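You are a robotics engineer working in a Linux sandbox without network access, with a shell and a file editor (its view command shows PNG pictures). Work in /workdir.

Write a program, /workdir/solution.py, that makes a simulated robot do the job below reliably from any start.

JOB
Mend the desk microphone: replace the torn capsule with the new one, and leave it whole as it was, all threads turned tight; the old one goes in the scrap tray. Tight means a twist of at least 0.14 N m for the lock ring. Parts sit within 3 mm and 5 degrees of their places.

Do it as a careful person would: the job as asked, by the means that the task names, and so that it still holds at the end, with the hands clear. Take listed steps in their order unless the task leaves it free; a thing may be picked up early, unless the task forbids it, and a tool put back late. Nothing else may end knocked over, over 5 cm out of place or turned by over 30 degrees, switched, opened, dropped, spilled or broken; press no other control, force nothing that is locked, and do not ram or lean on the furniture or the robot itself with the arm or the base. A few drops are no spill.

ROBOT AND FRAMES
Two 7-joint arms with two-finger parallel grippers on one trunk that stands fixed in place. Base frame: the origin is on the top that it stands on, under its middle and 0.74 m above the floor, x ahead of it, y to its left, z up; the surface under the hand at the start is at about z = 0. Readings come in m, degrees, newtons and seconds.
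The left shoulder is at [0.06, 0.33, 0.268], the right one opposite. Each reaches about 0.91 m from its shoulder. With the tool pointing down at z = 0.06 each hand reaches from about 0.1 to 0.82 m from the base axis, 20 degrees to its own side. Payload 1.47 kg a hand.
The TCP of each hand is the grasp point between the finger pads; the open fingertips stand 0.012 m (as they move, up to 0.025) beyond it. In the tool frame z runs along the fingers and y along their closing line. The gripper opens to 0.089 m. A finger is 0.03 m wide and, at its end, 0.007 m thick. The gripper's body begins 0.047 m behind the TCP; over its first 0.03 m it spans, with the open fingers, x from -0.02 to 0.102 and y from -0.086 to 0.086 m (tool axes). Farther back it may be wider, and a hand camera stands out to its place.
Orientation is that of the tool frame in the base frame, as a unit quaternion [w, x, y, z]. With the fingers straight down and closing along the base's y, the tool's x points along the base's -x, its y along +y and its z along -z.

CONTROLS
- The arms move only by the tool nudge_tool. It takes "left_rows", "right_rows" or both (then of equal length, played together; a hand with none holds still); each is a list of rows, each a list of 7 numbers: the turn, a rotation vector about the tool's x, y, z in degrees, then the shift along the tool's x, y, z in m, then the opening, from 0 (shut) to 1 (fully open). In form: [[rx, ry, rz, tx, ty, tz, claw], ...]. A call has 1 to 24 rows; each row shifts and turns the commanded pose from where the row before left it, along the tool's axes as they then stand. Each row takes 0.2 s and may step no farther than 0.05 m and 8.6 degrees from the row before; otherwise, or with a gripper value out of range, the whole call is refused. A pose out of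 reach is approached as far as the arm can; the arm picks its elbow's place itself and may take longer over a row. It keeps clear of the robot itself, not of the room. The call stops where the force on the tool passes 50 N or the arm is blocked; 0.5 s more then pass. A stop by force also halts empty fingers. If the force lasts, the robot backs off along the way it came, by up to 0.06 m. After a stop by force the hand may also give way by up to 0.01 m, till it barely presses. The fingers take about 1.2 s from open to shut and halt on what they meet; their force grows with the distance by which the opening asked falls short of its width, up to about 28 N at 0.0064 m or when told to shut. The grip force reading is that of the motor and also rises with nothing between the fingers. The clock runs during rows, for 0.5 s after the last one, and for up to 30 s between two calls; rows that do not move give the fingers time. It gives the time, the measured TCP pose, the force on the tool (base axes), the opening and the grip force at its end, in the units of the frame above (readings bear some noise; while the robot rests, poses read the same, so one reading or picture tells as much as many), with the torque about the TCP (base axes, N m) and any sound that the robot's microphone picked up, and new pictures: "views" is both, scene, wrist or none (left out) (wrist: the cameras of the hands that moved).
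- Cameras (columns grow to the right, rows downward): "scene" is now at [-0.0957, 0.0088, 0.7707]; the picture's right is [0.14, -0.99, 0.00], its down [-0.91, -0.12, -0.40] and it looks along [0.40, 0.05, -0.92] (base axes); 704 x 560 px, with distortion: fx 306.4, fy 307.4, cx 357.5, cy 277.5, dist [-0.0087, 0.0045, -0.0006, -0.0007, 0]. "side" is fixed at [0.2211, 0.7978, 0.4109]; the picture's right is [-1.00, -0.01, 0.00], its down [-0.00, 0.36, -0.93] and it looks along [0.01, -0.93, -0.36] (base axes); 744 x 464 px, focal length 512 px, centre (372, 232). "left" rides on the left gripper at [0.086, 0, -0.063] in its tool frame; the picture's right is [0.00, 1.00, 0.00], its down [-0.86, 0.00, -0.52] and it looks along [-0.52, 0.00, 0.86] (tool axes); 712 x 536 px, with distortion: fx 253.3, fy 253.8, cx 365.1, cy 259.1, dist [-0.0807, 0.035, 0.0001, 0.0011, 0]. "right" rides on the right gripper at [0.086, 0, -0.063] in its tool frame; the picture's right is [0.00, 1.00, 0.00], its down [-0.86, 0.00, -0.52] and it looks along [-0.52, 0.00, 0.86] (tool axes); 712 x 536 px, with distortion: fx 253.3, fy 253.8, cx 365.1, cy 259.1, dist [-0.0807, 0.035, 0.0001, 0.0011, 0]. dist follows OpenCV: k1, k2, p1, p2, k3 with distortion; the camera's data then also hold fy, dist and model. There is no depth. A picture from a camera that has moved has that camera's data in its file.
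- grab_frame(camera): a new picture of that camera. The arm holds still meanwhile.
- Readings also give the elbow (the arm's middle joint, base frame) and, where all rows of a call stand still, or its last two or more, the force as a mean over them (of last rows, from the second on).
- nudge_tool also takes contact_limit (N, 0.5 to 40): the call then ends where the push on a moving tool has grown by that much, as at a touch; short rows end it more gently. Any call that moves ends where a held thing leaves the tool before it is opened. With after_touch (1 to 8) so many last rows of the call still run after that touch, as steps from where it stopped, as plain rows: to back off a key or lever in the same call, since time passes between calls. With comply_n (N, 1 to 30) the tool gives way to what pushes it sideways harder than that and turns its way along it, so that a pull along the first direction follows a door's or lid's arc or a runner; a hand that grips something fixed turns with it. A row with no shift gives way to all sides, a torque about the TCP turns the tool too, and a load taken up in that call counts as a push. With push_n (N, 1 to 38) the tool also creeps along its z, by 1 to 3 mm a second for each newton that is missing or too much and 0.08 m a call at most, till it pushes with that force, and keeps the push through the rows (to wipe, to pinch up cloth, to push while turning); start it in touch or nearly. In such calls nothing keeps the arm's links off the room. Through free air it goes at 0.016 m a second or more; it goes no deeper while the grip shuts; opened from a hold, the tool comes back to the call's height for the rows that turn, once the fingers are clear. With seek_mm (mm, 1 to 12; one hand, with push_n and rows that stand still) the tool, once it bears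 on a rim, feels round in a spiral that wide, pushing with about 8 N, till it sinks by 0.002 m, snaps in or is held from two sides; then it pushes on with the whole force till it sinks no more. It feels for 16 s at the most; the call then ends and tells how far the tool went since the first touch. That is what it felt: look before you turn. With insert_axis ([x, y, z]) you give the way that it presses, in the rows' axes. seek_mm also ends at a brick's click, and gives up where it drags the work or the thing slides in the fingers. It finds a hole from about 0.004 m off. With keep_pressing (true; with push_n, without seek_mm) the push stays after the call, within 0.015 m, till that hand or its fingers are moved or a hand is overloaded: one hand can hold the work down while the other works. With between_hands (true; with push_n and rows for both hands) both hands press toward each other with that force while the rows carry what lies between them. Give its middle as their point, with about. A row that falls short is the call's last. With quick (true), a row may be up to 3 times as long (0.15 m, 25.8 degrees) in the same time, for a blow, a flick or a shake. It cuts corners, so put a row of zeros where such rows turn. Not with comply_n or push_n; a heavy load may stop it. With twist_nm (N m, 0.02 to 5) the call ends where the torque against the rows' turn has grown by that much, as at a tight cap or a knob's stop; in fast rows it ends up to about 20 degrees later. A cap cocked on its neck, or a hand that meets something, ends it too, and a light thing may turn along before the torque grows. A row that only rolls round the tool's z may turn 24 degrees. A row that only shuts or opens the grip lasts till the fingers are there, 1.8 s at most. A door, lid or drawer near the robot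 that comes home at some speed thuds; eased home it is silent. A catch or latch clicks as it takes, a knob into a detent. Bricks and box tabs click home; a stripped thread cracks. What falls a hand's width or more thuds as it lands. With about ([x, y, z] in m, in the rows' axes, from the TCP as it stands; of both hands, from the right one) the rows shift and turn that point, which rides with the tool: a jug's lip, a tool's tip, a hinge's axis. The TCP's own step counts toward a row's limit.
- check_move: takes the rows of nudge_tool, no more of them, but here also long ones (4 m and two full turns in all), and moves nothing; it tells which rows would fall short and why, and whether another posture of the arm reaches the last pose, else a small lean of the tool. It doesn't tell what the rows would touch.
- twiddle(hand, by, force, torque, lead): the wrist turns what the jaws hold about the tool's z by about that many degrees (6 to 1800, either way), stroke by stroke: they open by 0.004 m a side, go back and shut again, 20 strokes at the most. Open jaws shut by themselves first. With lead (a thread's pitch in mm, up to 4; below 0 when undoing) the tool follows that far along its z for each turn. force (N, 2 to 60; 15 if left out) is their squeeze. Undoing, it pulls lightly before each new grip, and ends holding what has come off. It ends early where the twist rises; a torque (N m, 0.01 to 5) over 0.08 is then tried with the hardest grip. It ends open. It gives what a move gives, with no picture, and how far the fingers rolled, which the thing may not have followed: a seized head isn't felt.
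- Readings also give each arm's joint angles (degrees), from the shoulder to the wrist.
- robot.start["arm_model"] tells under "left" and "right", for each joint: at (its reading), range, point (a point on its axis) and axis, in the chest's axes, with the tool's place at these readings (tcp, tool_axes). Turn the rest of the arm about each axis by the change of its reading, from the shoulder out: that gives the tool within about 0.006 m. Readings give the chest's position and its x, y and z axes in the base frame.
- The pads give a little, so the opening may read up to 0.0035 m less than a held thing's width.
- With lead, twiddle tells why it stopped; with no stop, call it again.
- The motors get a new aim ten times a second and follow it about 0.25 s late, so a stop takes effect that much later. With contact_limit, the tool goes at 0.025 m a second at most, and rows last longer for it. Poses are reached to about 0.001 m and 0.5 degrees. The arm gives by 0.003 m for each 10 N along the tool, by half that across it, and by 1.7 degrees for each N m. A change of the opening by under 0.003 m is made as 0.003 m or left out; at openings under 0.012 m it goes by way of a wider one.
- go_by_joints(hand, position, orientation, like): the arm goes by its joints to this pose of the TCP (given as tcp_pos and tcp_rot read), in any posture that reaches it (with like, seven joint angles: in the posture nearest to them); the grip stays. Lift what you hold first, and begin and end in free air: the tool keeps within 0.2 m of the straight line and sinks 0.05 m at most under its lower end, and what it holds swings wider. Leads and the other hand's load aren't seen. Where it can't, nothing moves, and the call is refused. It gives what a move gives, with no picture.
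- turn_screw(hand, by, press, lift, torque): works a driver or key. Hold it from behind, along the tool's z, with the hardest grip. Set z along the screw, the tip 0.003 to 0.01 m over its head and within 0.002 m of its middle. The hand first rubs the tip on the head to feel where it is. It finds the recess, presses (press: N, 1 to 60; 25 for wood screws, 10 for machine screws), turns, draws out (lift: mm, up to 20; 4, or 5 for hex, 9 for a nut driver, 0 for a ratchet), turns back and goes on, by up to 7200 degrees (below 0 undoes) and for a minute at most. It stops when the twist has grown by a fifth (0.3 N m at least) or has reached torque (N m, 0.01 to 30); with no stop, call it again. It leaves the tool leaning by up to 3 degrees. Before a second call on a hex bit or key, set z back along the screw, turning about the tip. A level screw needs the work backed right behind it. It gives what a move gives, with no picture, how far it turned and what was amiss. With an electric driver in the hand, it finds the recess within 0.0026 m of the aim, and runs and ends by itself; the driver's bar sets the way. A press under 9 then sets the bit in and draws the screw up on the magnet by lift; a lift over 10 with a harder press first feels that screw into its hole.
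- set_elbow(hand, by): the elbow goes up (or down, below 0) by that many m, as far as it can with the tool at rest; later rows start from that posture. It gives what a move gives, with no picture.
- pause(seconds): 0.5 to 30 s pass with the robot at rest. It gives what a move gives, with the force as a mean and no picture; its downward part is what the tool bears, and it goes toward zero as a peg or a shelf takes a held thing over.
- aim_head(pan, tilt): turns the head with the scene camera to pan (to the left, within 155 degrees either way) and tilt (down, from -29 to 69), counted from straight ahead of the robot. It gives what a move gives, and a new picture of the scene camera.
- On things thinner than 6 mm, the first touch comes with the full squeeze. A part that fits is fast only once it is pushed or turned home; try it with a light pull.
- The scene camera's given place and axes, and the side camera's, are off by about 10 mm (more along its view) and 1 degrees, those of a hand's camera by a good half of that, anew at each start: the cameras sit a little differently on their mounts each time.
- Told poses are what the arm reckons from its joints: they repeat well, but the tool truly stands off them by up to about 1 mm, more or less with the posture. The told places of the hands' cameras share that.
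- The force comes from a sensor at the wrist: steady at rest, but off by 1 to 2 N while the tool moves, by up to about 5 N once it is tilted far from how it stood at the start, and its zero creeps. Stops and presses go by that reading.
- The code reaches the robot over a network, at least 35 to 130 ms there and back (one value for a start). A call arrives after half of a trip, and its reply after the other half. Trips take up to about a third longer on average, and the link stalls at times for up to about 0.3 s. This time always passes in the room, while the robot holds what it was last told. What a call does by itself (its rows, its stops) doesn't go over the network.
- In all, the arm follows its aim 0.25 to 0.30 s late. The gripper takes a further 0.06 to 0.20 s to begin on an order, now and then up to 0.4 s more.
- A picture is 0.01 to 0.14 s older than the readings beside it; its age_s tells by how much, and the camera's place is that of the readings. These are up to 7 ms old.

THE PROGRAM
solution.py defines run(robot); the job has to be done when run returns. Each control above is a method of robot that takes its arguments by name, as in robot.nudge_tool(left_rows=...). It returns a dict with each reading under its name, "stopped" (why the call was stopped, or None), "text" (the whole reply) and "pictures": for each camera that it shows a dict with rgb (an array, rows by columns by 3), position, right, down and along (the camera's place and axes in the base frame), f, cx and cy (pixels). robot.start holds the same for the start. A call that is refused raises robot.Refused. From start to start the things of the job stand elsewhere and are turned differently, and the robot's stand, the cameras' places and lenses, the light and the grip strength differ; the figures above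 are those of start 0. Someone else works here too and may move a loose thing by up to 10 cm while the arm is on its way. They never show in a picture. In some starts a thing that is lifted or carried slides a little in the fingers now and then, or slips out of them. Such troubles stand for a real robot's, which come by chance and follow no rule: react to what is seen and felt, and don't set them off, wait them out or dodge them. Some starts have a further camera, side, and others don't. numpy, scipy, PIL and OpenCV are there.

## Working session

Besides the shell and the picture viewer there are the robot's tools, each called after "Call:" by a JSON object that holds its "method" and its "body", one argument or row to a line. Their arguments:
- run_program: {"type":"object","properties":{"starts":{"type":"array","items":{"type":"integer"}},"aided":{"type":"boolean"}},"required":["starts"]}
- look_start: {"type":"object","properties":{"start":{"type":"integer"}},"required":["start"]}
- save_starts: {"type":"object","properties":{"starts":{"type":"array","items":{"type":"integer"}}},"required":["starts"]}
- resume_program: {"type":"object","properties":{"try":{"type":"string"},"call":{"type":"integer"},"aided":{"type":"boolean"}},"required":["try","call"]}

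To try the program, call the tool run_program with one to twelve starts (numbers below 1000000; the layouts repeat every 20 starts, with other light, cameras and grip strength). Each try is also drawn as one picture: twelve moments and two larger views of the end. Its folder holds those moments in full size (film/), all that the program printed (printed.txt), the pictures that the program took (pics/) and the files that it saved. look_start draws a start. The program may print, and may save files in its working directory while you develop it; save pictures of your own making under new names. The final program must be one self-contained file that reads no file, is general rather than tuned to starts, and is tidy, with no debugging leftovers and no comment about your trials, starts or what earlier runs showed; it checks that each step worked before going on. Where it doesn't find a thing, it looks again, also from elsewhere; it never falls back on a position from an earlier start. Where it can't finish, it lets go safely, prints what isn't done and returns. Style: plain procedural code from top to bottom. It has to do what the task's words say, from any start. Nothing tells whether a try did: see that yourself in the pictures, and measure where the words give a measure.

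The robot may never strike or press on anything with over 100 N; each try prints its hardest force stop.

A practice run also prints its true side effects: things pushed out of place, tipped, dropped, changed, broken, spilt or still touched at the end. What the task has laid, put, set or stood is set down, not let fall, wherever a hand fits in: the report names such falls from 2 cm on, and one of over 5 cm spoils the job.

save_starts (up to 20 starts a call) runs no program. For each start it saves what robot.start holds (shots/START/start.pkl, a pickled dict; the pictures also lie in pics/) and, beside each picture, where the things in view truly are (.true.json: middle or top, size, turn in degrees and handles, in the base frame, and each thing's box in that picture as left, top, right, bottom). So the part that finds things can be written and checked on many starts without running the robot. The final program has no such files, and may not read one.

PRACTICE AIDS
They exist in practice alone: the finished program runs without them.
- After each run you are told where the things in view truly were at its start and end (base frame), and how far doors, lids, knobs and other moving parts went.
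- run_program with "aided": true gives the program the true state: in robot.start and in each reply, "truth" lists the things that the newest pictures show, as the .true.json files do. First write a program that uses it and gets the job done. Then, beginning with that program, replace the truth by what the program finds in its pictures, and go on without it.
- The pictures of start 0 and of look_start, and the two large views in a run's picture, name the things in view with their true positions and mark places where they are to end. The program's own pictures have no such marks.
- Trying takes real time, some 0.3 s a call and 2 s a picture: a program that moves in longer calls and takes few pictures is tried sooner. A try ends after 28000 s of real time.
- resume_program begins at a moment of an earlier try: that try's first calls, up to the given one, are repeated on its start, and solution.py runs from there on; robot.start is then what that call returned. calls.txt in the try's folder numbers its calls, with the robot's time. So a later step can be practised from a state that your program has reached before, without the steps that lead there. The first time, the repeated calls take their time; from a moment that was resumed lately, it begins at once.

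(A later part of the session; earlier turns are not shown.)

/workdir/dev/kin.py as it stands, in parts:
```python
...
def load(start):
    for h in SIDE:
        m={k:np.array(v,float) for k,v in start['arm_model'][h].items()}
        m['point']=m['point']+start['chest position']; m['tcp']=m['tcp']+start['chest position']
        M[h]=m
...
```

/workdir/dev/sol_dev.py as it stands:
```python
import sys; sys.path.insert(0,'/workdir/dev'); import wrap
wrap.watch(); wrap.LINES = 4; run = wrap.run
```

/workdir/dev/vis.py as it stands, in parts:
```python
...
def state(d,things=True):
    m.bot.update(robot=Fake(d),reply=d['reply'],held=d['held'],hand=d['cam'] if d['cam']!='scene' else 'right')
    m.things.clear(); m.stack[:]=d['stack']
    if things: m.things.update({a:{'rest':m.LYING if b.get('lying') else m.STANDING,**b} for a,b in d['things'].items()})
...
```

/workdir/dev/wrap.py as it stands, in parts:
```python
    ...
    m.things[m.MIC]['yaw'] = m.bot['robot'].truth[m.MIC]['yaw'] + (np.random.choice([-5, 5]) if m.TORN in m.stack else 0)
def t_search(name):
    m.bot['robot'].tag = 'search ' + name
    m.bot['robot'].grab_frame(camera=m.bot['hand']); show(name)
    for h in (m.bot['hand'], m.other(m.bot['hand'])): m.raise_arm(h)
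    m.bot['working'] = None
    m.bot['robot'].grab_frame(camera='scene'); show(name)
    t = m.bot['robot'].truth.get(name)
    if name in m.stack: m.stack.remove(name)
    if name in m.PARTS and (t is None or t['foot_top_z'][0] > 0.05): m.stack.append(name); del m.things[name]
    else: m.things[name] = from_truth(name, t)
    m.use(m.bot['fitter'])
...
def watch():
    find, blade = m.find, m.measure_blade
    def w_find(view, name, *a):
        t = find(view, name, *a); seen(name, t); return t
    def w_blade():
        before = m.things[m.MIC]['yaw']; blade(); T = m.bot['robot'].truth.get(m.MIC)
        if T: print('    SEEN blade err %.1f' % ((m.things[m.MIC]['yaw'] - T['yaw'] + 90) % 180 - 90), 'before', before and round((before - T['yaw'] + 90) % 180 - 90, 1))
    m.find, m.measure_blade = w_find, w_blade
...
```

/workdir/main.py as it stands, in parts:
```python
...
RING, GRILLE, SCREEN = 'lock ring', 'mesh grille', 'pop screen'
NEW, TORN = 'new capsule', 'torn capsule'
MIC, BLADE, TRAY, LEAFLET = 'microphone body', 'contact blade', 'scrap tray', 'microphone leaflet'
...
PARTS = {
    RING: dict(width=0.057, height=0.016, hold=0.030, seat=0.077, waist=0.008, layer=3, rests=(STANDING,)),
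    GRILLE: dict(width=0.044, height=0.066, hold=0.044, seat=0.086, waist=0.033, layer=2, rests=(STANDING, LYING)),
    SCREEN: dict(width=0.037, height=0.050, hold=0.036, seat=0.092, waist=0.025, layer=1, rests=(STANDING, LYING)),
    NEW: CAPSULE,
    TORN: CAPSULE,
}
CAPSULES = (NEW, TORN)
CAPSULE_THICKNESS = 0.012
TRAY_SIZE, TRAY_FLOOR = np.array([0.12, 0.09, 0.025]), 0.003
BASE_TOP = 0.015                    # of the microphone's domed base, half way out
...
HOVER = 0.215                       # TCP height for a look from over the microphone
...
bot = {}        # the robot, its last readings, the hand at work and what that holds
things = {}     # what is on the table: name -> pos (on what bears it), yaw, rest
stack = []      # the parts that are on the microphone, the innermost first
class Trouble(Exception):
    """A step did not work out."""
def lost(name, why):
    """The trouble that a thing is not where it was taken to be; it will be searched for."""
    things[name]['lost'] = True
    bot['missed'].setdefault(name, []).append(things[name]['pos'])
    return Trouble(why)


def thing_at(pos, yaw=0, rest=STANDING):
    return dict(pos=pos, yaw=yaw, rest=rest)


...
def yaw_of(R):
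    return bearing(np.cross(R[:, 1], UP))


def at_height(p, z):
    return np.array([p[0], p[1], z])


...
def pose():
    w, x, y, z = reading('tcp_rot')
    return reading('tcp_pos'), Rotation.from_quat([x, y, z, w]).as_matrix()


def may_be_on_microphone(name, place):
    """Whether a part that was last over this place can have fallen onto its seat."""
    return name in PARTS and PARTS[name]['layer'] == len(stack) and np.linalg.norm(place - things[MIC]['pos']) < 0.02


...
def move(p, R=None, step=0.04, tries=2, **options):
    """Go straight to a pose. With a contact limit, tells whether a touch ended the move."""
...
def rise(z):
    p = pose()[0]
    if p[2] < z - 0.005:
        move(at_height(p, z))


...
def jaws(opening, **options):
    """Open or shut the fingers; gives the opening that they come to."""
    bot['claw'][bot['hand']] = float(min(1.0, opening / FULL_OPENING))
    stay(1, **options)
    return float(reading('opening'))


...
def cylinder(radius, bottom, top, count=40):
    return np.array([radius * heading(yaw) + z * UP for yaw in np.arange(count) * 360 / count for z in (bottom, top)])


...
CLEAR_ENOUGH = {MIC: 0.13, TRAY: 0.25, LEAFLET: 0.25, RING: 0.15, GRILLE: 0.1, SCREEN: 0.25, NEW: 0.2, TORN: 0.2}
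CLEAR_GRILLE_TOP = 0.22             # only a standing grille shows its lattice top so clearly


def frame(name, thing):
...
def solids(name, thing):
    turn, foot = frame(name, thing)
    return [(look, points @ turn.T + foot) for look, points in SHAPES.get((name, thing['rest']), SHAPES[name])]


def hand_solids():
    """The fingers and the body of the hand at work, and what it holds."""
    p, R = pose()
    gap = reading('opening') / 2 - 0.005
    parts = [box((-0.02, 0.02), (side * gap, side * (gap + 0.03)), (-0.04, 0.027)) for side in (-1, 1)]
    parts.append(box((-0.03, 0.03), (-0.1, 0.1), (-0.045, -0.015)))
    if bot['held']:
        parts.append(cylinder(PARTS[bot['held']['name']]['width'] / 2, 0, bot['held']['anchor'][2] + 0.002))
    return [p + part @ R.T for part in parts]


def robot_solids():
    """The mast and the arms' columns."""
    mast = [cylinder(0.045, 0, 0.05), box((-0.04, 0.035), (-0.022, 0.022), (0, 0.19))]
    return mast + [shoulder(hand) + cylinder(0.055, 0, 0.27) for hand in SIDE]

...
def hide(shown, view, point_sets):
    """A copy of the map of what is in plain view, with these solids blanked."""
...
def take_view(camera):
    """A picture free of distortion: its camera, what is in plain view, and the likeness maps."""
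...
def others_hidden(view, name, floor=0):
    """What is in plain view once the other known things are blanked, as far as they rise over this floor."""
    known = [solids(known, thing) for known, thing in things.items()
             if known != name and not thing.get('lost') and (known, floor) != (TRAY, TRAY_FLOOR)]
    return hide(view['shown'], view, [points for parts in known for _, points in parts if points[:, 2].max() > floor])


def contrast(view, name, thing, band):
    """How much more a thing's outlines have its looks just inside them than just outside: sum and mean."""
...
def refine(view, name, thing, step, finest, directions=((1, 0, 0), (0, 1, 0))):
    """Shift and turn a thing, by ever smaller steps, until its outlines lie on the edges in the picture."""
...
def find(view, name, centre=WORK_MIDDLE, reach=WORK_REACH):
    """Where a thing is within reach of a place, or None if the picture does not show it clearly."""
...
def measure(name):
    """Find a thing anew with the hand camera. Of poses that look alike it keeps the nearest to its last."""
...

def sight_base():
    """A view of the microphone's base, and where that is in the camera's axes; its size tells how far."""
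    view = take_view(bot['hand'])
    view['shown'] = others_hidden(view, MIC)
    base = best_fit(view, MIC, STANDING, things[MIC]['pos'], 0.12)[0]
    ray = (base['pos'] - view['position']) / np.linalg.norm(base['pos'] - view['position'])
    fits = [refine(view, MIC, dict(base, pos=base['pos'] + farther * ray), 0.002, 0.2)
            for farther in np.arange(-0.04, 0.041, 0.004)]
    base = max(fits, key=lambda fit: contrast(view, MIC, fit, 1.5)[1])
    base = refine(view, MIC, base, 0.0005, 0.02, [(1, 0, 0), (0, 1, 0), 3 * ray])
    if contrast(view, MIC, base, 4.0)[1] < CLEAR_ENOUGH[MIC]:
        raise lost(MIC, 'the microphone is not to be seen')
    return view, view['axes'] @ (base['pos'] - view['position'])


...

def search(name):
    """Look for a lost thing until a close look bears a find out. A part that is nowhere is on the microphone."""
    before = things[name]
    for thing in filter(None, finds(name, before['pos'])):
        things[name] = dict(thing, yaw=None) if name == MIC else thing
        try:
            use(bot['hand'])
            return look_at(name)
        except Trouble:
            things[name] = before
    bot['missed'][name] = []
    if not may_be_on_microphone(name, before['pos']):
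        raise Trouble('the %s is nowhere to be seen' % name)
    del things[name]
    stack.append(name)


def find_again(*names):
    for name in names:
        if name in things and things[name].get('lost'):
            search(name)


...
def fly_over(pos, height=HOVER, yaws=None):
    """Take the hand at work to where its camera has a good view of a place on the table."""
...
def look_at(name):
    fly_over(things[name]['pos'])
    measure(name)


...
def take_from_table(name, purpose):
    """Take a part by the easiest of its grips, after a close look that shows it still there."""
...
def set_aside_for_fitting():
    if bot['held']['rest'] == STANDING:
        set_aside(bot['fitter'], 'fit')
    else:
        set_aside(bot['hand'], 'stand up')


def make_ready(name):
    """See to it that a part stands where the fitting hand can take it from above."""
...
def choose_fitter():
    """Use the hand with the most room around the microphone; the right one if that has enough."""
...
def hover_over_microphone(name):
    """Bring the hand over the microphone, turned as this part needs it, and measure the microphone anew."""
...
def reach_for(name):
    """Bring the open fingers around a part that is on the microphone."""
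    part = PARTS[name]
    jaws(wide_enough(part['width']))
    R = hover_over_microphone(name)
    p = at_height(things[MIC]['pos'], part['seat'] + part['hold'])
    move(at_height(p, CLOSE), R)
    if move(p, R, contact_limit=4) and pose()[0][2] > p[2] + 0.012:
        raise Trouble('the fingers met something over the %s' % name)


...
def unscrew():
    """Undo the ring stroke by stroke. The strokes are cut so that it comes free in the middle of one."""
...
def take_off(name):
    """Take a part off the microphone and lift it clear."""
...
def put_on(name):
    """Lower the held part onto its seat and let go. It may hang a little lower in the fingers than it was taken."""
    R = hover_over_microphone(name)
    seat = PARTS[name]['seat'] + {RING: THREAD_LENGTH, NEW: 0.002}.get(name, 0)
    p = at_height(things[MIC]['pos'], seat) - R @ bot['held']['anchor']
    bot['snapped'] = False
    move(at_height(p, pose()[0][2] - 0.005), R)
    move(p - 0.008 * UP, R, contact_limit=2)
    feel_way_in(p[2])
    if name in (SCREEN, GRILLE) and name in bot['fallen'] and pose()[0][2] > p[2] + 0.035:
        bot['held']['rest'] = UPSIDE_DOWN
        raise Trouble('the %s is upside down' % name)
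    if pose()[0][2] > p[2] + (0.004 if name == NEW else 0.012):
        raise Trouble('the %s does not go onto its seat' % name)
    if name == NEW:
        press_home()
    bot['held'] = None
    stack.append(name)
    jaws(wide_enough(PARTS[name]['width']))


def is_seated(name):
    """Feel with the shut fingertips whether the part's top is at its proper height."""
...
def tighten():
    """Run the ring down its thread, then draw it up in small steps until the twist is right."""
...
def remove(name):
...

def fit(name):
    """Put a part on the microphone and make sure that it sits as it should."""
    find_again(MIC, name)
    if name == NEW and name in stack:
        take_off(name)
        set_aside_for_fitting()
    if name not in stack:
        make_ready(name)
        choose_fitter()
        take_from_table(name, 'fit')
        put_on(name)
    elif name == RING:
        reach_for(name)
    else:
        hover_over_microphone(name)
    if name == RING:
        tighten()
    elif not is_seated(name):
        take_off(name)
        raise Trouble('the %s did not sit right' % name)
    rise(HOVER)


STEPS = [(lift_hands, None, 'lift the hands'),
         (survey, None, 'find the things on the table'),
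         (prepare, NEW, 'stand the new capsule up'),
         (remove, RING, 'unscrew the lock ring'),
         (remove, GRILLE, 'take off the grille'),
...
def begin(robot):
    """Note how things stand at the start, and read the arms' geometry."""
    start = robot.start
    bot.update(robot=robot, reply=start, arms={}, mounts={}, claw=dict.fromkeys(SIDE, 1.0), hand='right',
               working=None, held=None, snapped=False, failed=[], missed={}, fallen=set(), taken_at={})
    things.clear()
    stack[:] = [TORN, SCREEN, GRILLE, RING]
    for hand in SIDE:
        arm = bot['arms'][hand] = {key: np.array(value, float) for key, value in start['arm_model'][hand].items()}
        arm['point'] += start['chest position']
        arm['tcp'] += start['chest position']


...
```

```bash
cd /workdir && cat dev/reg.py | head -50
```

```text
"""Offline regression of find() on saved hand pictures. usage: reg.py NAME every RUN..."""
import sys,glob; sys.path.insert(0,'/workdir/dev'); from vis import *
from multiprocessing import Pool
def cases(run,name,every=1):
    out=[];k=0
    for d in data.load(run):
        if d['cam']=='scene' or d['cam'] not in d.get('mounts',{}): continue
        t=d['T'].get(name)
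        if not t or (d['held'] and d['held']['name']==name) or t['centre'][2]>.06: continue
        p=np.array(d['reply'][d['cam']+'_tcp_pos'])
        if np.linalg.norm((p-t['centre'])[:2])>.08: continue
        k+=1
        if t['tilt']>10 and not (name in m.CAPSULES and t['centre'][2]<.009) or k%every==0: out.append(d)
    return out
def setup(d,name):
    state(d); m.bot['mounts']=d['mounts']; t=d['T'][name]
    m.things[name]=wrap.from_truth(name,t); m.things[name]['pos']=m.things[name]['pos']+np.r_[np.random.uniform(-.01,.01,2),0]
    return m.take_view(d['cam'])
def one(a):
    run,name,every=a; L=[]
    for d in cases(run,name,every):
        view=setup(d,name); T=d['T'][name]
        v=dict(view,shown=m.others_hidden(view,name,0))
        fits=[m.best_fit(v,name,rest,m.things[name]['pos'],.12) for rest in m.PARTS[name]['rests']]
        z=d['reply'][d['cam']+'_tcp_pos'][2]
        L.append(dict(run=run[5:],file=d['file'],z=z,T=T,fits=fits,errs=[wrap.error(name,f[0],T) for f in fits],true=wrap.from_truth(name,T)['rest']))
    return L
def collect(name,every,runs):
    runs=[r for p in runs for r in sorted(glob.glob(f'runs/{p}*'))]
    with Pool(2) as P: return [x for L in P.map(one,[(r,name,every) for r in runs],1) for x in L]
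if __name__=='__main__':
    name=getattr(m,sys.argv[1]); R=collect(name,int(sys.argv[2]),sys.argv[3:]); pickle.dump(R,open(f'/tmp/reg_{sys.argv[1]}.pkl','wb'))
    for x in R:
        print(x['run'][:3]+x['run'][-3:],x['file'].split('/')[-1][:3],'z%.2f'%x['z'],'t%3.0f'%x['T']['tilt'],' | '.join('%5.1f %.2f e%4.1f y%3.0f'%(f[1][0],f[1][1],np.linalg.norm(e[0]),e[1]) for f,e in zip(x['fits'],x['errs'])))
```

```bash
cd /workdir && cat > dev/heldring.py <<'EOF'
import sys,glob; sys.path.insert(0,'/workdir/dev'); from vis import *
from multiprocessing import Pool
def one(run):
    L=[]
    for d in data.load(run):
        if not (d['held'] and d['held']['name']==m.RING and 'put_on' in d['where'] and m.RING in d['T']): continue
        state(d); m.bot['mounts']=d['mounts']; m.bot['held']=held=d['held']; m.things.clear(); m.things.update(d['things'])
        p,R=m.pose()
        mic=m.find(m.take_view(d['cam']),m.MIC,m.things[m.MIC]['pos'],.12)
        m.bot['held']=None
        view=m.take_view(d['cam'])
        guesses=[m.thing_at(p+R@(held['anchor']+[x,0,0])) for x in (-.008,0,.008)]
        fits=[m.refine(view,m.RING,g,.002,.05,[R[:,0],R[:,1]]) for g in guesses]
        ring=max(fits,key=lambda f:m.contrast(view,m.RING,f,2.0))
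        true=R.T@(np.array(d['T'][m.RING]['centre'])-d['T'][m.MIC]['centre'])
        old=R.T@(p+R@held['anchor']-mic['pos']); new=R.T@(ring['pos']-mic['pos'])
        L.append((run[5:],*(1000*(old-true)[:2]),*(1000*(new-true)[:2]),m.contrast(view,m.RING,ring,2.0)[1],1000*(R.T@(np.array(d['T'][m.RING]['centre'])-p))[2],d['cam']=='left'))
    return L
runs=[r for p in sys.argv[1:] for r in sorted(glob.glob(f'runs/{p}*'))]
with Pool(2) as P: R=[x for L in P.map(one,runs,1) for x in L]
for r in R: print(r[0],' '.join('%5.1f'%v for v in r[1:5]),'%.2f %.1f'%r[5:7],'L'*r[7])
A=np.array([r[1:5] for r in R]); print('mean',A.mean(0).round(2),'sd',A.std(0).round(2),'P(>2)',(abs(A)>2).mean(0).round(2))
EOF
python3 dev/heldring.py 041 042 043 044 | awk 'NR%2==0 || /mean/'
```

```text
041_start157   2.2   1.4   0.7  -0.5 0.12 21.7 
041_start159   1.5   0.1   0.2   0.6 0.13 22.2 
041_start161  -0.2   0.3  -0.6   0.6 0.14 22.1 
041_start163   2.8  -0.2   0.3  -0.3 0.12 22.4 
041_start165   2.5  -0.6   0.7   0.4 0.14 22.9 
041_start171   0.8  -1.5  -1.4   0.4 0.13 21.9 
042_start168   4.1   0.6   1.5  -0.0 0.15 21.8 
042_start169   2.5   0.4   1.3   0.3 0.14 22.5 
042_start172   0.0  -0.1   0.2  -0.0 0.14 22.2 
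042_start174   0.1   0.5  -0.7   0.3 0.08 22.0 
042_start176   7.7  -0.4  -0.4   0.5 0.16 22.0 
042_start178  -2.0  -1.5  -1.2  -0.3 0.14 21.1 
043_start180  -0.5   0.7  -0.1   0.1 0.13 21.2 
043_start182   0.6   1.6   1.2  -0.5 0.14 21.8 
043_start184  -1.6  -0.2  -0.5  -0.3 0.13 21.2 L
043_start185  -0.5  -0.9  -0.4   1.1 0.13 20.9 
043_start187   0.2  -0.3  -0.8   0.6 0.14 21.1 
043_start189   1.6  -1.0   0.9   0.2 0.13 21.5 
043_start190  -0.7  -0.6  -0.3   0.4 0.12 21.2 L
044_start194   0.0   0.3  -0.2  -0.5 0.13 21.4 
044_start204   0.4  -0.5   0.0   0.1 0.20 21.7 L
044_start207   0.6   2.0   0.2   0.2 0.16 21.0 
044_start208   0.1   0.0  -0.9  -0.6 0.20 21.8 
044_start212   0.5   1.3  -0.9   1.0 0.22 21.6 
044_start219   2.3  -1.6   1.4   0.2 0.20 21.4 
044_start228  -2.0  -0.0  -0.5   0.4 0.21 21.5 
044_start248  -2.1  -0.8   0.9  -1.0 0.22 22.3 
mean [1.   0.01 0.01 0.08] sd [2.29 0.96 0.69 0.5 ] P(>2) [0.31 0.05 0.   0.  ]
```

```bash
cd /workdir && python3 - <<'EOF'
s = open('main.py').read()
def rep(a, b):
    global s
    assert s.count(a) == 1, (s.count(a), a)
    s = s.replace(a, b)
rep('''    """The fingers and the body of the hand at work, and what it holds."""
''', '''    """The fingers and the body of the hand at work."""
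''')
rep('''    if bot['held']:
        parts.append(cylinder(PARTS[bot['held']['name']]['width'] / 2, 0, bot['held']['anchor'][2] + 0.002))
    return [p + part @ R.T for part in parts]
''', '''    return [p + part @ R.T for part in parts]


def held_solids():
    held, (p, R) = bot['held'], pose()
    return [p + cylinder(PARTS[held['name']]['width'] / 2, 0, held['anchor'][2] + 0.002) @ R.T] if held else []
''')
rep('''    """What is in plain view once the other known things are blanked, as far as they rise over this floor."""
    known = [solids(known, thing) for known, thing in things.items()
             if known != name and not thing.get('lost') and (known, floor) != (TRAY, TRAY_FLOOR)]
    return hide(view['shown'], view, [points for parts in known for _, points in parts if points[:, 2].max() > floor])
''', '''    """What is in plain view once the held part and the other things that rise over this floor are blanked."""
    known = [solids(known, thing) for known, thing in things.items()
             if known != name and not thing.get('lost') and (known, floor) != (TRAY, TRAY_FLOOR)]
    rising = [points for parts in known for _, points in parts if points[:, 2].max() > floor]
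    return hide(view['shown'], view, rising + held_solids())
''')
rep('''def sight_base():''', '''def measure_held_ring():
    """Find where the ring sits between the fingers, since it passes over the grille with little play."""
    held, (p, R) = bot['held'], pose()
    view = take_view(bot['hand'])
    fits = [refine(view, RING, thing_at(p + R @ held['anchor'] + shift * R[:, 0]), 0.002, 0.05, R.T[:2])
            for shift in (-0.008, 0, 0.008)]
    ring = max(fits, key=lambda fit: contrast(view, RING, fit, 2.0))
    if contrast(view, RING, ring, 2.0)[1] > CLEAR_HELD_RING:
        held['anchor'] = R.T @ (ring['pos'] - p)


def sight_base():''')
rep('''CLEAR_GRILLE_TOP = 0.22             # only a standing grille shows its lattice top so clearly
''', '''CLEAR_GRILLE_TOP = 0.22             # only a standing grille shows its lattice top so clearly
CLEAR_HELD_RING = 0.05              # the fingers hide much of it
''')
rep('''    R = hover_over_microphone(name)
    seat = PARTS[name]['seat'] + {RING''', '''    R = hover_over_microphone(name)
    if name == RING:
        measure_held_ring()
    seat = PARTS[name]['seat'] + {RING''')
rep('''    bot['snapped'] = False
    move(at_height(p, pose()[0][2] - 0.005), R)''', '''    bot['snapped'] = False
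    bot['offered'].add(name)
    move(at_height(p, pose()[0][2] - 0.005), R)''')
rep('''fallen=set(), taken_at={})''', '''fallen=set(), offered=set(),
               taken_at={})''')
a, b = s.index('def fit(name):'), s.index('STEPS = [')
s = s[:a] + '''def fit(name):
    """Put a part on the microphone and make sure that it sits as it should.
    A try that failed may have upset the loose part beneath, so that is seen to first."""
    find_again(MIC, name)
    if name in bot['offered'] and name not in stack and name in BENEATH:
        fit(BENEATH[name])
    if name == NEW and name in stack:
        remove(name)
    if name not in stack:
        make_ready(name)
    choose_fitter()
    if name not in stack:
        take_from_table(name, 'fit')
        put_on(name)
    elif name == RING:
        reach_for(name)
    else:
        hover_over_microphone(name)
    if name == RING:
        tighten()
    if not is_seated(GRILLE if name == RING else name):
        take_off(name)
        raise Trouble('the top of the microphone is not at its proper height')
    rise(HOVER)


''' + s[b:]
rep('''CAPSULES = (NEW, TORN)
''', '''CAPSULES = (NEW, TORN)
BENEATH = {GRILLE: SCREEN, RING: GRILLE}            # the loose part that a part goes over
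''')
rep('''    """Look for a lost thing until a close look bears a find out. A part that is nowhere is on the microphone."""''',
    '''    """Look for a lost thing until a close look bears a find out. A part that is nowhere is on the microphone:
    it has fallen back there or, if it is the ring, may have come along with the grille."""''')
rep('''    if not may_be_on_microphone(name, before['pos']):
        raise Trouble('the %s is nowhere to be seen' % name)''', '''    if not may_be_on_microphone(name, things[MIC]['pos'] if name == RING else before['pos']):
        raise Trouble('the %s is nowhere to be seen' % name)''')
open('main.py', 'w').write(s)
s = open('dev/wrap.py').read()
s = s.replace("fallen=set(), taken_at={})", "fallen=set(), offered=set(), taken_at={})")
open('dev/wrap.py', 'w').write(s)
EOF
cat dev/mock.py | head -120; cat dev/vis.py | head -30
```

```text
"""Kinematic mock of the robot, to test the planning logic offline."""
import sys, pickle, io, contextlib, numpy as np
sys.path.insert(0, '/workdir'); sys.path.insert(0, '/workdir/dev')
import main as m, layouts, wrap
from scipy.spatial.transform import Rotation as Rot
def synth(T, i):
    r = np.random.default_rng(i); N = np.linalg.norm; cols = np.array([[.06, .33], [.06, -.33]])
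    while True:
        mic = r.uniform([.04, -.19], [.38, .19]); new = r.uniform([.05, -.38], [.42, .25]); lf = r.uniform([.44, -.23], [.62, .26]); ly = r.uniform(-108, -72)
        ty = -90; tray = np.array([r.choice([.225, .275]), r.choice(np.arange(.13, .44, .05))])
        if r.random() < .3: tray = r.uniform([.14, -.3], [.35, .3]); ty = r.uniform(-180, 180)
        off = lambda p: -(np.r_[p - lf, 0] @ m.heading(ly + 90)) - .077
        if N(mic) > .165 and N(new) > .11 and N(mic - new) > .115 and N(mic - tray) > .15 and N(new - tray) > .1 and N(tray) > .16 and N(cols - new, axis=1).min() > .15 and N(cols - mic, axis=1).min() > .16 and N(cols - tray, axis=1).min() > .18 and off(mic) > .13 and off(new) > .07 and off(tray) > .09: break
    for n, p, y in ((m.MIC, mic, r.uniform(-180, 180)), (m.NEW, new, r.uniform(-180, 180)), (m.TRAY, tray, ty), (m.LEAFLET, lf, ly)):
        T[n] = dict(T[n], centre=[*p.round(3), T[n]['centre'][2]], yaw=round(y))
    print('mic', mic.round(2), T[m.MIC]['yaw'], 'new', new.round(2), T[m.NEW]['yaw'], 'tray', tray.round(2), 'leaf', lf.round(2), end=' ')
class Mock:
    class Refused(Exception): pass
    def __init__(s, i):
        s.start = pickle.load(open(f'/workdir/shots/{i % 20}/start.pkl', 'rb')); s.T = layouts.truth(i % 20)
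        if m.TRAY not in s.T: s.T[m.TRAY] = dict(name=m.TRAY, centre=[.225, .23, .013], yaw=-90, tilt=0, size=[.12, .09, .025], foot_top_z=[0, .025])
        if i >= 1000: synth(s.T, i)
        s.q = {h: np.array(s.start[h + '_joint angles']) for h in m.SIDE}; s.op = {h: .089 for h in m.SIDE}
        s.mic = m.at_height(s.T[m.MIC]['centre'], 0); s.clock = 0; s.held = None; s.angle = 1080; s.fast = False; s.tz = 0; s.fz = 0; s.heard = ''
        Z = lambda a: Rot.from_euler('z', a, degrees=True).as_matrix()
        s.obj = {n: [s.mic + [0, 0, m.PARTS[n]['seat']], Z(s.T[m.MIC]['yaw'])] for n in (m.RING, m.GRILLE, m.SCREEN, m.TORN)}
        R = Z(s.T[m.NEW]['yaw']) @ Rot.from_euler('x', 90, degrees=True).as_matrix()
        s.obj[m.NEW] = [np.array(s.T[m.NEW]['centre']) - .019 * R[:, 2], R]
    def pose(s, h): return m.chain(h, s.q[h])[2:]
    def reply(s, stopped=None, pics=False):
        r = dict(stopped=stopped, text=s.heard, clock=s.clock); s.heard = ''
        for h in m.SIDE:
            p, R = s.pose(h); x, y, z, w = Rot.from_matrix(R).as_quat()
            r.update({h + '_tcp_pos': p, h + '_tcp_rot': [w, x, y, z], h + '_contact_force': [0, 0, s.fz], h + '_wrist_torque': [0, 0, s.tz], h + '_opening': s.op[h], h + '_joint angles': s.q[h]})
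        if pics:
            r['pictures'] = {'x': {}}; T = [s.T[n] for n in (m.MIC, m.TRAY, m.LEAFLET)]
            for n, (f, R) in s.obj.items():
                T.append(dict(name=n, centre=f + R[:, 2] * m.PARTS[n]['height'] / 2, yaw=m.bearing(R[:, 0]), tilt=np.degrees(np.arccos(np.clip(R[2, 2], -1, 1))), foot_top_z=[f[2], 0]))
            r['truth'] = T
        return r
    def carry(s, h):
        if s.held:
            n, f, R0 = s.held; p, R = s.pose(h); s.obj[n] = [p + R @ f, R @ R0]
    def go_by_joints(s, hand, position, orientation, like):
        s.clock += 2; s.q[hand] = np.array(like); s.carry(hand); return s.reply()
    def pause(s, seconds): return s.reply()
    def grab_frame(s, camera): return s.reply(pics=True)
    def aim_head(s, pan, tilt): return s.reply(pics=True)
    def nudge_tool(s, left_rows=None, right_rows=None, contact_limit=None, twist_nm=None, push_n=None, **k):
        h = 'left' if left_rows else 'right'; s.clock += .6
        for row in left_rows or right_rows:
            if np.linalg.norm(row[3:6]) > .05 or np.linalg.norm(row[:3]) > (24 if not any(row[:2]) else 8.6): raise s.Refused('long row')
            s.clock += max(.2, np.linalg.norm(row[3:6]) / .025 if contact_limit else 0)
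            p, R = s.pose(h)
            if row[6] == 0 and not s.held and s.op[h] > 0:
                s.clock += 1; s.op[h] = 0
                c = [(np.linalg.norm(f + R0[:, 2] * m.PARTS[n]['height'] / 2 - p - .012 * R[:, 2]), n) for n, (f, R0) in s.obj.items()]
                c = [(-m.PARTS[n]['width'], n) for d, n in c if d < .03]
                if c:
                    n = min(c)[1]; f, R0 = s.obj[n]; s.held = (n, R.T @ (f - p), R.T @ R0)
                    s.op[h] = .012 if n in (m.NEW, m.TORN) and abs(R0[:, 1] @ R[:, 1]) > .7 else m.PARTS[n]['height'] if abs(R0[:, 2] @ R[:, 1]) > .7 else m.PARTS[n]['width']
            elif row[6] > 0:
                s.held = None; s.op[h] = row[6] * .089; s.tz = 0
            n = s.held and s.held[0]; on = n and np.linalg.norm((s.obj[n][0] - s.mic)[:2]) < .01 and s.obj[n][0][2] < .102
            if on and n == m.NEW and push_n and push_n > 20: s.fast = True; s.heard = 'heard: snap'
            if on and n == m.RING:
                s.angle = max(0, s.angle + row[2]); s.tz = max(0, (s.angle - 1050) * .008)
                if twist_nm and s.tz > twist_nm: s.angle = 1060; return s.reply('twist')
            if on and contact_limit and row[5] < 0 and (n == m.RING and s.angle > 0 or n == m.NEW and s.fast): return s.reply('force')
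            if on and n == m.RING and s.angle > 0 and (row[5] < -.0015 or row[5] > .003) and not contact_limit: s.fz = -9 * (row[5] < 0); continue
            p1 = p + R @ row[3:6]; R1 = R @ Rot.from_rotvec(row[:3], degrees=True).as_matrix(); stop = None
            if n and contact_limit and p1[2] < p[2]:
                f, R0 = s.obj[n]; low = f[2] - (m.PARTS[n]['width'] / 2 if n not in (m.NEW, m.TORN) else .006) * (abs(R0[2, 2]) < .5)
                floor = m.PARTS[n]['seat'] + (.003 if n == m.RING else 0) if np.linalg.norm((f - s.mic)[:2]) < .01 else 0
                if low + p1[2] - p[2] < floor: p1[2] = p[2] + floor - low; stop = 'force'
            if not n and contact_limit and s.op[h] == 0:
                top = max(f[2] + m.PARTS[k]['height'] for k, (f, _) in s.obj.items()) + m.fingertip(0)
                if p1[2] < top: p1[2] = top; stop = 'force'
            q = m.posture(h, p1, R1, s.q[h])
            if q is None: print('MOCK out of reach', p1, s.q[h]); return s.reply('blocked')
            for _ in range(2):
                pts, ax, pn, Rn = m.chain(h, q); e = np.r_[p1 - pn, .2 * Rot.from_matrix(R1 @ Rn.T).as_rotvec()]
                J = np.vstack([np.cross(ax, pn - pts).T, .2 * ax.T]); q = q + np.degrees(J.T @ np.linalg.solve(J @ J.T + 1e-6 * np.eye(6), e))
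            s.q[h] = q; s.carry(h)
            if stop: return s.reply(stop)
        return s.reply()
if __name__ == '__main__':
    wrap.SAVE = False; wrap.LINES = 1000; wrap.aided('survey', 'measure', 'search', 'calibrate', 'measure_blade')
    for i in map(int, sys.argv[1:]):
        print(i, end=' '); wrap.run(Mock(i), f'/tmp/mock{i}.txt')
"""Offline harness: replay saved pictures through main's vision."""
import sys,glob,pickle,time; sys.path.insert(0,'/workdir/dev'); import data,layouts,wrap,numpy as np,cv2; m=layouts.m
class Fake:
    def __init__(s,d): s.d=d
    def grab_frame(s,camera): return {'pictures':{camera:s.d['pic']}}
_L={}
def layout(run):
    i=int(run.split('start')[-1])%20
    if i not in _L: _L[i]=layouts.truth(i)
    return _L[i]
layouts.setup(0); m.bot.update(mounts={},failed=[],missed={},fallen=set())
def state(d,things=True):
    m.bot.update(robot=Fake(d),reply=d['reply'],held=d['held'],hand=d['cam'] if d['cam']!='scene' else 'right')
    m.things.clear(); m.stack[:]=d['stack']
    if things: m.things.update({a:{'rest':m.LYING if b.get('lying') else m.STANDING,**b} for a,b in d['things'].items()})
def draw(d,view,items,look=None,z=4,size=110):
    p=d['pic']; K=np.array([[p['f'],0,p['cx']],[0,p['fy'],p['cy']],[0,0,1]])
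    im=cv2.undistort(p['rgb'],K,np.array(p['dist']))
    if look: im=cv2.cvtColor((255*view[look]).astype(np.uint8),cv2.COLOR_GRAY2RGB)
    im=(im*(.6+.4*view['shown'][...,None])).astype(np.uint8)
    o=np.zeros(2,int)
    if size:
        c=m.project(view,np.vstack([p for _,p in m.solids(*items[0])][-1]).mean(0)); o=np.clip((c-size/2).astype(int),0,np.array(im.shape[1::-1])-size); im=im[o[1]:o[1]+size,o[0]:o[0]+size]
    im=cv2.resize(im,None,fx=z,fy=z,interpolation=cv2.INTER_CUBIC)
    for n,t in items:
        for look,pts in m.solids(n,t): cv2.polylines(im,[((m.outline(view,pts)-o+.5)*z-.5).round().astype(np.int32)],True,(0,255,255) if look else (255,0,255),1)
    return im
def sheet(ims,cols,f='/workdir/my/a.png'):
    h=max(i.shape[0] for i in ims); w=max(i.shape[1] for i in ims); W=np.zeros((h*((len(ims)+cols-1)//cols),w*cols,3),np.uint8)
    for k,i in enumerate(ims): W[k//cols*h:k//cols*h+i.shape[0],k%cols*w:k%cols*w+i.shape[1]]=i
```

```bash
cd /workdir && python3 - <<'EOF'
s = open('main.py').read()
a = '''    view = take_view(bot['hand'])
    seat = at_height(things[MIC]['pos'], PARTS[NEW]['seat'])'''
assert s.count(a) == 1
s = s.replace(a, '''    view = take_view(bot['hand'])
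    view['shown'] = hide(view['shown'], view, held_solids())
    seat = at_height(things[MIC]['pos'], PARTS[NEW]['seat'])''')
open('main.py', 'w').write(s)
s = open('dev/wrap.py').read()
s = s.replace("def t_search(name):", "def t_measure_held_ring(): pass\ndef t_search(name):")
open('dev/wrap.py', 'w').write(s)
s = open('dev/mock.py').read()
s = s.replace("'calibrate', 'measure_blade')", "'calibrate', 'measure_blade', 'measure_held_ring')")
open('dev/mock.py', 'w').write(s)
EOF
python3 dev/mock.py 0 8 12 && cat > solution.py <<'EOF'
import sys; sys.path.insert(0,'/workdir/dev'); import wrap
wrap.watch(); wrap.LINES = 8
m = wrap.m
def pair_off(_):
    """the state of a grille that came off inside the ring"""
    m.choose_fitter(); m.reach_for(m.RING); m.unscrew(); m.jaws(0.08); m.rise(m.HOVER)
    m.stack.remove(m.RING)
    m.take_off(m.GRILLE); m.set_aside_for_fitting()
    m.things[m.RING] = dict(m.things[m.GRILLE])
def pretend(_):
    m.things[m.RING] = m.things.pop(m.GRILLE); m.stack.append(m.GRILLE); m.bot['offered'] |= {m.RING, m.GRILLE}
S = m.STEPS
S[3:5] = [(pair_off, None, 'pair off')]
S[-2] = (pretend, None, 'pretend')
run = wrap.run
EOF
```

```text
0 The microphone is mended.
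END calls 274 clock 409 cpu 7
8 The microphone is mended.
END calls 380 clock 532 cpu 9
12 The microphone is mended.
END calls 425 clock 563 cpu 10
```

Call:
{"method": "run_program", "body": {
  "starts": [220,226,268,239],
  "aided": true
}}

```text
start 220: the program ran to its end; ended at 560 s after 335 calls; force stops 0; side effects: none; picture: runs/048_start220/film.png
truly, at the start (base frame, m): microphone body middle [0.206, 0.066, 0.053], turned -37.0 degrees; mesh grille middle [0.206, 0.066, 0.119], turned -37.0 degrees; new capsule middle [0.264, -0.273, 0.007], turned -11.0 degrees; lock ring middle [0.206, 0.066, 0.085], turned -37.0 degrees; scrap tray top [0.225, 0.28, 0.003], turned -90.0 degrees; microphone leaflet middle [0.447, 0.067, 0.133], turned -82.0 degrees; scrap tray middle [0.225, 0.28, 0.013], turned -90.0 degrees
truly, at the end (base frame, m): microphone body middle [0.206, 0.065, 0.053], turned -37.0 degrees; mesh grille middle [0.206, 0.065, 0.119], turned -165.0 degrees; lock ring middle [0.206, 0.065, 0.085], turned -45.0 degrees; torn capsule middle [0.227, 0.279, 0.023], turned -105.0 degrees; scrap tray top [0.225, 0.281, 0.003], turned -90.0 degrees
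UNSEEN lock ring None truth ([0.206, 0.065, 0.088], 0)
UNSEEN lock ring None truth ([0.206, 0.065, 0.088], 0)
UNSEEN lock ring None truth ([0.206, 0.065, 0.088], 0)
UNSEEN lock ring None truth ([0.206, 0.065, 0.088], 0)
UNSEEN lock ring None truth ([0.206, 0.065, 0.088], 0)
UNSEEN lock ring None truth ([0.206, 0.065, 0.088], 0)
The microphone is mended.
END calls 335 clock 560 cpu 23

start 226: the program ran to its end; ended at 203 s after 125 calls; force stops 0; side effects: none; picture: runs/048_start226/film.png
truly, at the start (base frame, m): microphone body middle [0.16, -0.041, 0.053], turned -61.0 degrees; mesh grille middle [0.16, -0.041, 0.119], turned -61.0 degrees; new capsule middle [0.216, -0.173, 0.007], turned -156.0 degrees; lock ring middle [0.16, -0.041, 0.085], turned -61.0 degrees; scrap tray top [0.225, 0.18, 0.003], turned -90.0 degrees; microphone leaflet middle [0.488, -0.167, 0.133], turned -73.0 degrees; scrap tray middle [0.225, 0.18, 0.013], turned -90.0 degrees
truly, at the end (base frame, m): microphone body middle [0.16, -0.042, 0.053], turned -62.0 degrees; pop screen middle [0.159, -0.042, 0.117], turned -61.0 degrees; mesh grille middle [0.29, -0.001, 0.033], turned -177.0 degrees; new capsule middle [0.379, 0.121, 0.019], turned 14.0 degrees; lock ring middle [0.29, -0.001, 0.008], turned -56.0 degrees; scrap tray top [0.225, 0.18, 0.003], turned -90.0 degrees; scrap tray middle [0.225, 0.18, 0.013], turned -90.0 degrees; microphone leaflet middle [0.488, -0.169, 0.133], turned -73.0 degrees
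  File "/workdir/main.py", line 1179, in grip_ring
    close_on_microphone(RING)
    ~~~~~~~~~~~~~~~~~~~^^^^^^
  File "/workdir/main.py", line 1146, in close_on_microphone
    stack.remove(name)
    ~~~~~~~~~~~~^^^^^^
ValueError: list.remove(x): x not in list
END calls 125 clock 203 cpu 10

start 268: the program ran to its end; ended at 752 s after 466 calls; force stops 0; side effects: none; picture: runs/048_start268/film.png
truly, at the start (base frame, m): microphone body middle [0.074, 0.164, 0.053], turned -137.0 degrees; mesh grille middle [0.074, 0.164, 0.119], turned -137.0 degrees; new capsule middle [0.136, -0.003, 0.007], turned -58.0 degrees; lock ring middle [0.074, 0.164, 0.085], turned -137.0 degrees; scrap tray top [0.225, 0.43, 0.003], turned -90.0 degrees; microphone leaflet middle [0.471, 0.047, 0.133], turned -99.0 degrees; scrap tray middle [0.225, 0.43, 0.013], turned -90.0 degrees
truly, at the end (base frame, m): microphone body middle [0.073, 0.163, 0.053], turned -139.0 degrees; mesh grille middle [0.073, 0.164, 0.119], turned -168.0 degrees; new capsule middle [0.073, 0.163, 0.117], turned 41.0 degrees; lock ring middle [0.073, 0.163, 0.088], turned -104.0 degrees; torn capsule middle [0.223, 0.429, 0.023], turned -149.0 degrees; scrap tray top [0.225, 0.43, 0.003], turned -90.0 degrees
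UNSEEN lock ring None truth ([0.073, 0.163, 0.088], 0)
Could not screw the lock ring tight yet: the lock ring is not to be seen.
MISSEEN lock ring err -40.5 -228.2 yaw 0.0  score 0.24 truth [0.073, 0.163, 0.088] tilt 0
MISSEEN lock ring err 0.8 -159.6 yaw 0.0  score 0.17 truth [0.073, 0.163, 0.088] tilt 0
UNSEEN lock ring None truth ([0.073, 0.163, 0.088], 0)
Could not screw the lock ring tight yet: the lock ring is not to be seen.
Not done: screw the lock ring tight.
END calls 466 clock 752 cpu 39

start 239: the program ran to its end; ended at 458 s after 292 calls; force stops 0; side effects: none; picture: runs/048_start239/film.png
truly, at the start (base frame, m): microphone body middle [0.333, -0.053, 0.053], turned -79.0 degrees; mesh grille middle [0.333, -0.053, 0.119], turned -79.0 degrees; new capsule middle [0.078, -0.129, 0.007], turned -89.0 degrees; lock ring middle [0.333, -0.053, 0.085], turned -79.0 degrees; scrap tray top [0.225, 0.13, 0.003], turned -90.0 degrees; microphone leaflet middle [0.553, -0.093, 0.133], turned -93.0 degrees; scrap tray middle [0.225, 0.13, 0.013], turned -90.0 degrees
truly, at the end (base frame, m): microphone body middle [0.333, -0.054, 0.053], turned -79.0 degrees; pop screen middle [0.332, -0.054, 0.117], turned -79.0 degrees; mesh grille middle [0.2, -0.032, 0.033], turned -60.0 degrees; new capsule middle [0.333, -0.054, 0.117], turned 100.0 degrees; lock ring middle [0.2, -0.032, 0.008], turned 60.0 degrees; torn capsule middle [0.228, 0.13, 0.023], turned -110.0 degrees; scrap tray top [0.225, 0.131, 0.003], turned -90.0 degrees
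MISSEEN mesh grille err 282.1 -164.0 yaw -32.9 lying score 0.19 truth [0.2, -0.032, 0.033] tilt 0
MISSEEN mesh grille err 267.6 -165.5 yaw -32.6 lying score 0.14 truth [0.2, -0.032, 0.033] tilt 0
Could not screw the lock ring tight yet: the mesh grille cannot be brought to the hand.
MISSEEN mesh grille err 279.1 -100.7 yaw -33.4 lying score 0.13 truth [0.2, -0.032, 0.033] tilt 0
MISSEEN mesh grille err 264.8 -210.6 yaw -35.1 lying score 0.13 truth [0.2, -0.032, 0.033] tilt 0
Could not screw the lock ring tight yet: the mesh grille cannot be brought to the hand.
Not done: screw the lock ring tight.
END calls 292 clock 458 cpu 28
```

```bash
cd /workdir && grep -vE "^[0-9]" runs/048_start239/log.txt | tail -32 | cut -c1-130; echo; grep -vE "^[0-9]" runs/048_start268/log.txt | tail -30 | cut -c1-130; echo; grep -vE "^[0-9]" runs/048_start226/log.txt | grep Could
```

```text
    SEEN microphone body err -0.5 1.8 yaw 0.0  score 0.30 truth [0.333, -0.054, 0.053] tilt 0
    HELD pop screen centre in tool [-0.2  0.6 11.1] tilt 0 yaw-hand 56
    SEEN microphone body err -0.3 1.6 yaw 0.0  score 0.30 truth [0.333, -0.054, 0.053] tilt 0
    SEEN microphone body err -0.6 1.7 yaw 0.0  score 0.30 truth [0.333, -0.054, 0.053] tilt 0
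    SEEN microphone body err 0.0 1.1 yaw 0.0  score 0.30 truth [0.333, -0.054, 0.053] tilt 0
Could not screw the lock ring tight yet: the mesh grille is not on the microphone.
MISSEEN mesh grille err 265.0 -185.6 yaw -33.8 lying score 0.10 truth [0.2, -0.032, 0.033] tilt 0
MISSEEN mesh grille err 278.6 -200.1 yaw -32.5 lying score 0.21 truth [0.2, -0.032, 0.033] tilt 0
    SEEN microphone body err -0.5 1.6 yaw 0.0  score 0.30 truth [0.333, -0.054, 0.053] tilt 0
Could not screw the lock ring tight yet: the mesh grille cannot be brought to the hand.
MISSEEN mesh grille err 277.9 -181.2 yaw -33.0 lying score 0.18 truth [0.2, -0.032, 0.033] tilt 0
MISSEEN mesh grille err 266.9 -181.6 yaw -31.6 lying score 0.15 truth [0.2, -0.032, 0.033] tilt 0
    SEEN microphone body err -0.4 1.6 yaw 0.0  score 0.30 truth [0.333, -0.054, 0.053] tilt 0
Could not screw the lock ring tight yet: the mesh grille cannot be brought to the hand.
MISSEEN mesh grille err 279.4 -195.9 yaw -32.5 lying score 0.21 truth [0.2, -0.032, 0.033] tilt 0
MISSEEN mesh grille err 264.2 -230.5 yaw -33.3 lying score 0.16 truth [0.2, -0.032, 0.033] tilt 0
    SEEN microphone body err -0.2 1.1 yaw 0.0  score 0.30 truth [0.333, -0.054, 0.053] tilt 0
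Could not screw the lock ring tight yet: the mesh grille cannot be brought to the hand.
MISSEEN mesh grille err 280.1 -196.4 yaw -32.3 lying score 0.20 truth [0.2, -0.032, 0.033] tilt 0
MISSEEN mesh grille err 254.1 -235.1 yaw 0.0  score 0.10 truth [0.2, -0.032, 0.033] tilt 0
    SEEN microphone body err -0.4 1.5 yaw 0.0  score 0.31 truth [0.333, -0.054, 0.053] tilt 0
Could not screw the lock ring tight yet: the mesh grille cannot be brought to the hand.
MISSEEN mesh grille err 282.1 -164.0 yaw -32.9 lying score 0.19 truth [0.2, -0.032, 0.033] tilt 0
MISSEEN mesh grille err 267.6 -165.5 yaw -32.6 lying score 0.14 truth [0.2, -0.032, 0.033] tilt 0
    SEEN microphone body err -0.2 1.6 yaw 0.0  score 0.31 truth [0.333, -0.054, 0.053] tilt 0
Could not screw the lock ring tight yet: the mesh grille cannot be brought to the hand.
MISSEEN mesh grille err 279.1 -100.7 yaw -33.4 lying score 0.13 truth [0.2, -0.032, 0.033] tilt 0
MISSEEN mesh grille err 264.8 -210.6 yaw -35.1 lying score 0.13 truth [0.2, -0.032, 0.033] tilt 0
    SEEN microphone body err -0.3 1.7 yaw 0.0  score 0.30 truth [0.333, -0.054, 0.053] tilt 0
Could not screw the lock ring tight yet: the mesh grille cannot be brought to the hand.
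Not done: screw the lock ring tight.
END calls 292 clock 458 cpu 28

UNSEEN lock ring None truth ([0.073, 0.163, 0.088], 0)
Could not screw the lock ring tight yet: the lock ring is not to be seen.
UNSEEN lock ring None truth ([0.073, 0.163, 0.088], 0)
UNSEEN lock ring None truth ([0.073, 0.163, 0.088], 0)
UNSEEN lock ring None truth ([0.073, 0.163, 0.088], 0)
MISSEEN lock ring err -75.2 -238.4 yaw 0.0  score 0.30 truth [0.073, 0.163, 0.088] tilt 0
UNSEEN lock ring None truth ([0.073, 0.163, 0.088], 0)
UNSEEN lock ring None truth ([0.073, 0.163, 0.088], 0)
UNSEEN lock ring None truth ([0.073, 0.163, 0.088], 0)
MISSEEN lock ring err -138.0 -159.6 yaw 0.0  score 0.20 truth [0.073, 0.163, 0.088] tilt 0
MISSEEN lock ring err -10.8 -97.0 yaw 0.0  score 0.20 truth [0.073, 0.163, 0.088] tilt 0
    SEEN microphone body err -0.2 2.0 yaw 0.0  score 0.32 truth [0.073, 0.163, 0.053] tilt 0
MISSEEN lock ring err -24.5 -137.4 yaw 0.0  score 0.21 truth [0.073, 0.163, 0.088] tilt 0
Could not screw the lock ring tight yet: the lock ring is not where it was.
    SEEN microphone body err -0.2 2.0 yaw 0.0  score 0.33 truth [0.073, 0.163, 0.053] tilt 0
MISSEEN lock ring err -47.7 -212.9 yaw 0.0  score 0.22 truth [0.073, 0.163, 0.088] tilt 0
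Could not screw the lock ring tight yet: the lock ring is not where it was.
    SEEN microphone body err -0.2 1.7 yaw 0.0  score 0.34 truth [0.073, 0.163, 0.053] tilt 0
MISSEEN lock ring err -6.4 -139.5 yaw 0.0  score 0.18 truth [0.073, 0.163, 0.088] tilt 0
Could not screw the lock ring tight yet: the lock ring is not where it was.
    SEEN microphone body err -0.2 1.8 yaw 0.0  score 0.33 truth [0.073, 0.163, 0.053] tilt 0
UNSEEN lock ring None truth ([0.073, 0.163, 0.088], 0)
Could not screw the lock ring tight yet: the lock ring is not to be seen.
MISSEEN lock ring err -40.5 -228.2 yaw 0.0  score 0.24 truth [0.073, 0.163, 0.088] tilt 0
MISSEEN lock ring err 0.8 -159.6 yaw 0.0  score 0.17 truth [0.073, 0.163, 0.088] tilt 0
    SEEN microphone body err -0.1 1.7 yaw 0.0  score 0.33 truth [0.073, 0.163, 0.053] tilt 0
UNSEEN lock ring None truth ([0.073, 0.163, 0.088], 0)
Could not screw the lock ring tight yet: the lock ring is not to be seen.
Not done: screw the lock ring tight.
END calls 466 clock 752 cpu 39

Could not pair off yet: the mesh grille is caught on the microphone.
```

```bash
cd /workdir && python3 - <<'EOF'
s = open('main.py').read()
def rep(a, b):
    global s
    assert s.count(a) == 1, (s.count(a), a)
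    s = s.replace(a, b)
rep('''def search(name):
    """Look for a lost thing until a close look bears a find out. A part that is nowhere is on the microphone:
''', '''def bear_out(name):
    """Look closely at a find until two looks in a row agree; a false find shifts with the point of view."""
    for turns in (None, (60, -60, 0), (-30, 30, 0)):
        seen = things[name]['pos']
        fly_over(seen, HOVER, turns and [yaw_of(pose()[1]) + turn for turn in turns])
        measure(name)
        if np.linalg.norm(things[name]['pos'] - seen) < 0.01:
            return
    raise lost(name, 'the looks at the %s do not agree' % name)


def search(name):
    """Look for a lost thing until close looks bear a find out. A part that is nowhere is on the microphone:
''')
rep('''            return look_at(name)
''', '''            return bear_out(name)
''')
open('main.py', 'w').write(s)
EOF
cp dev/sol_dev.py solution.py; cp main.py dev/main_v8.py; python3 dev/mock.py 0 8
```

```text
0 The microphone is mended.
END calls 274 clock 409 cpu 8
8 The microphone is mended.
END calls 380 clock 531 cpu 10
```

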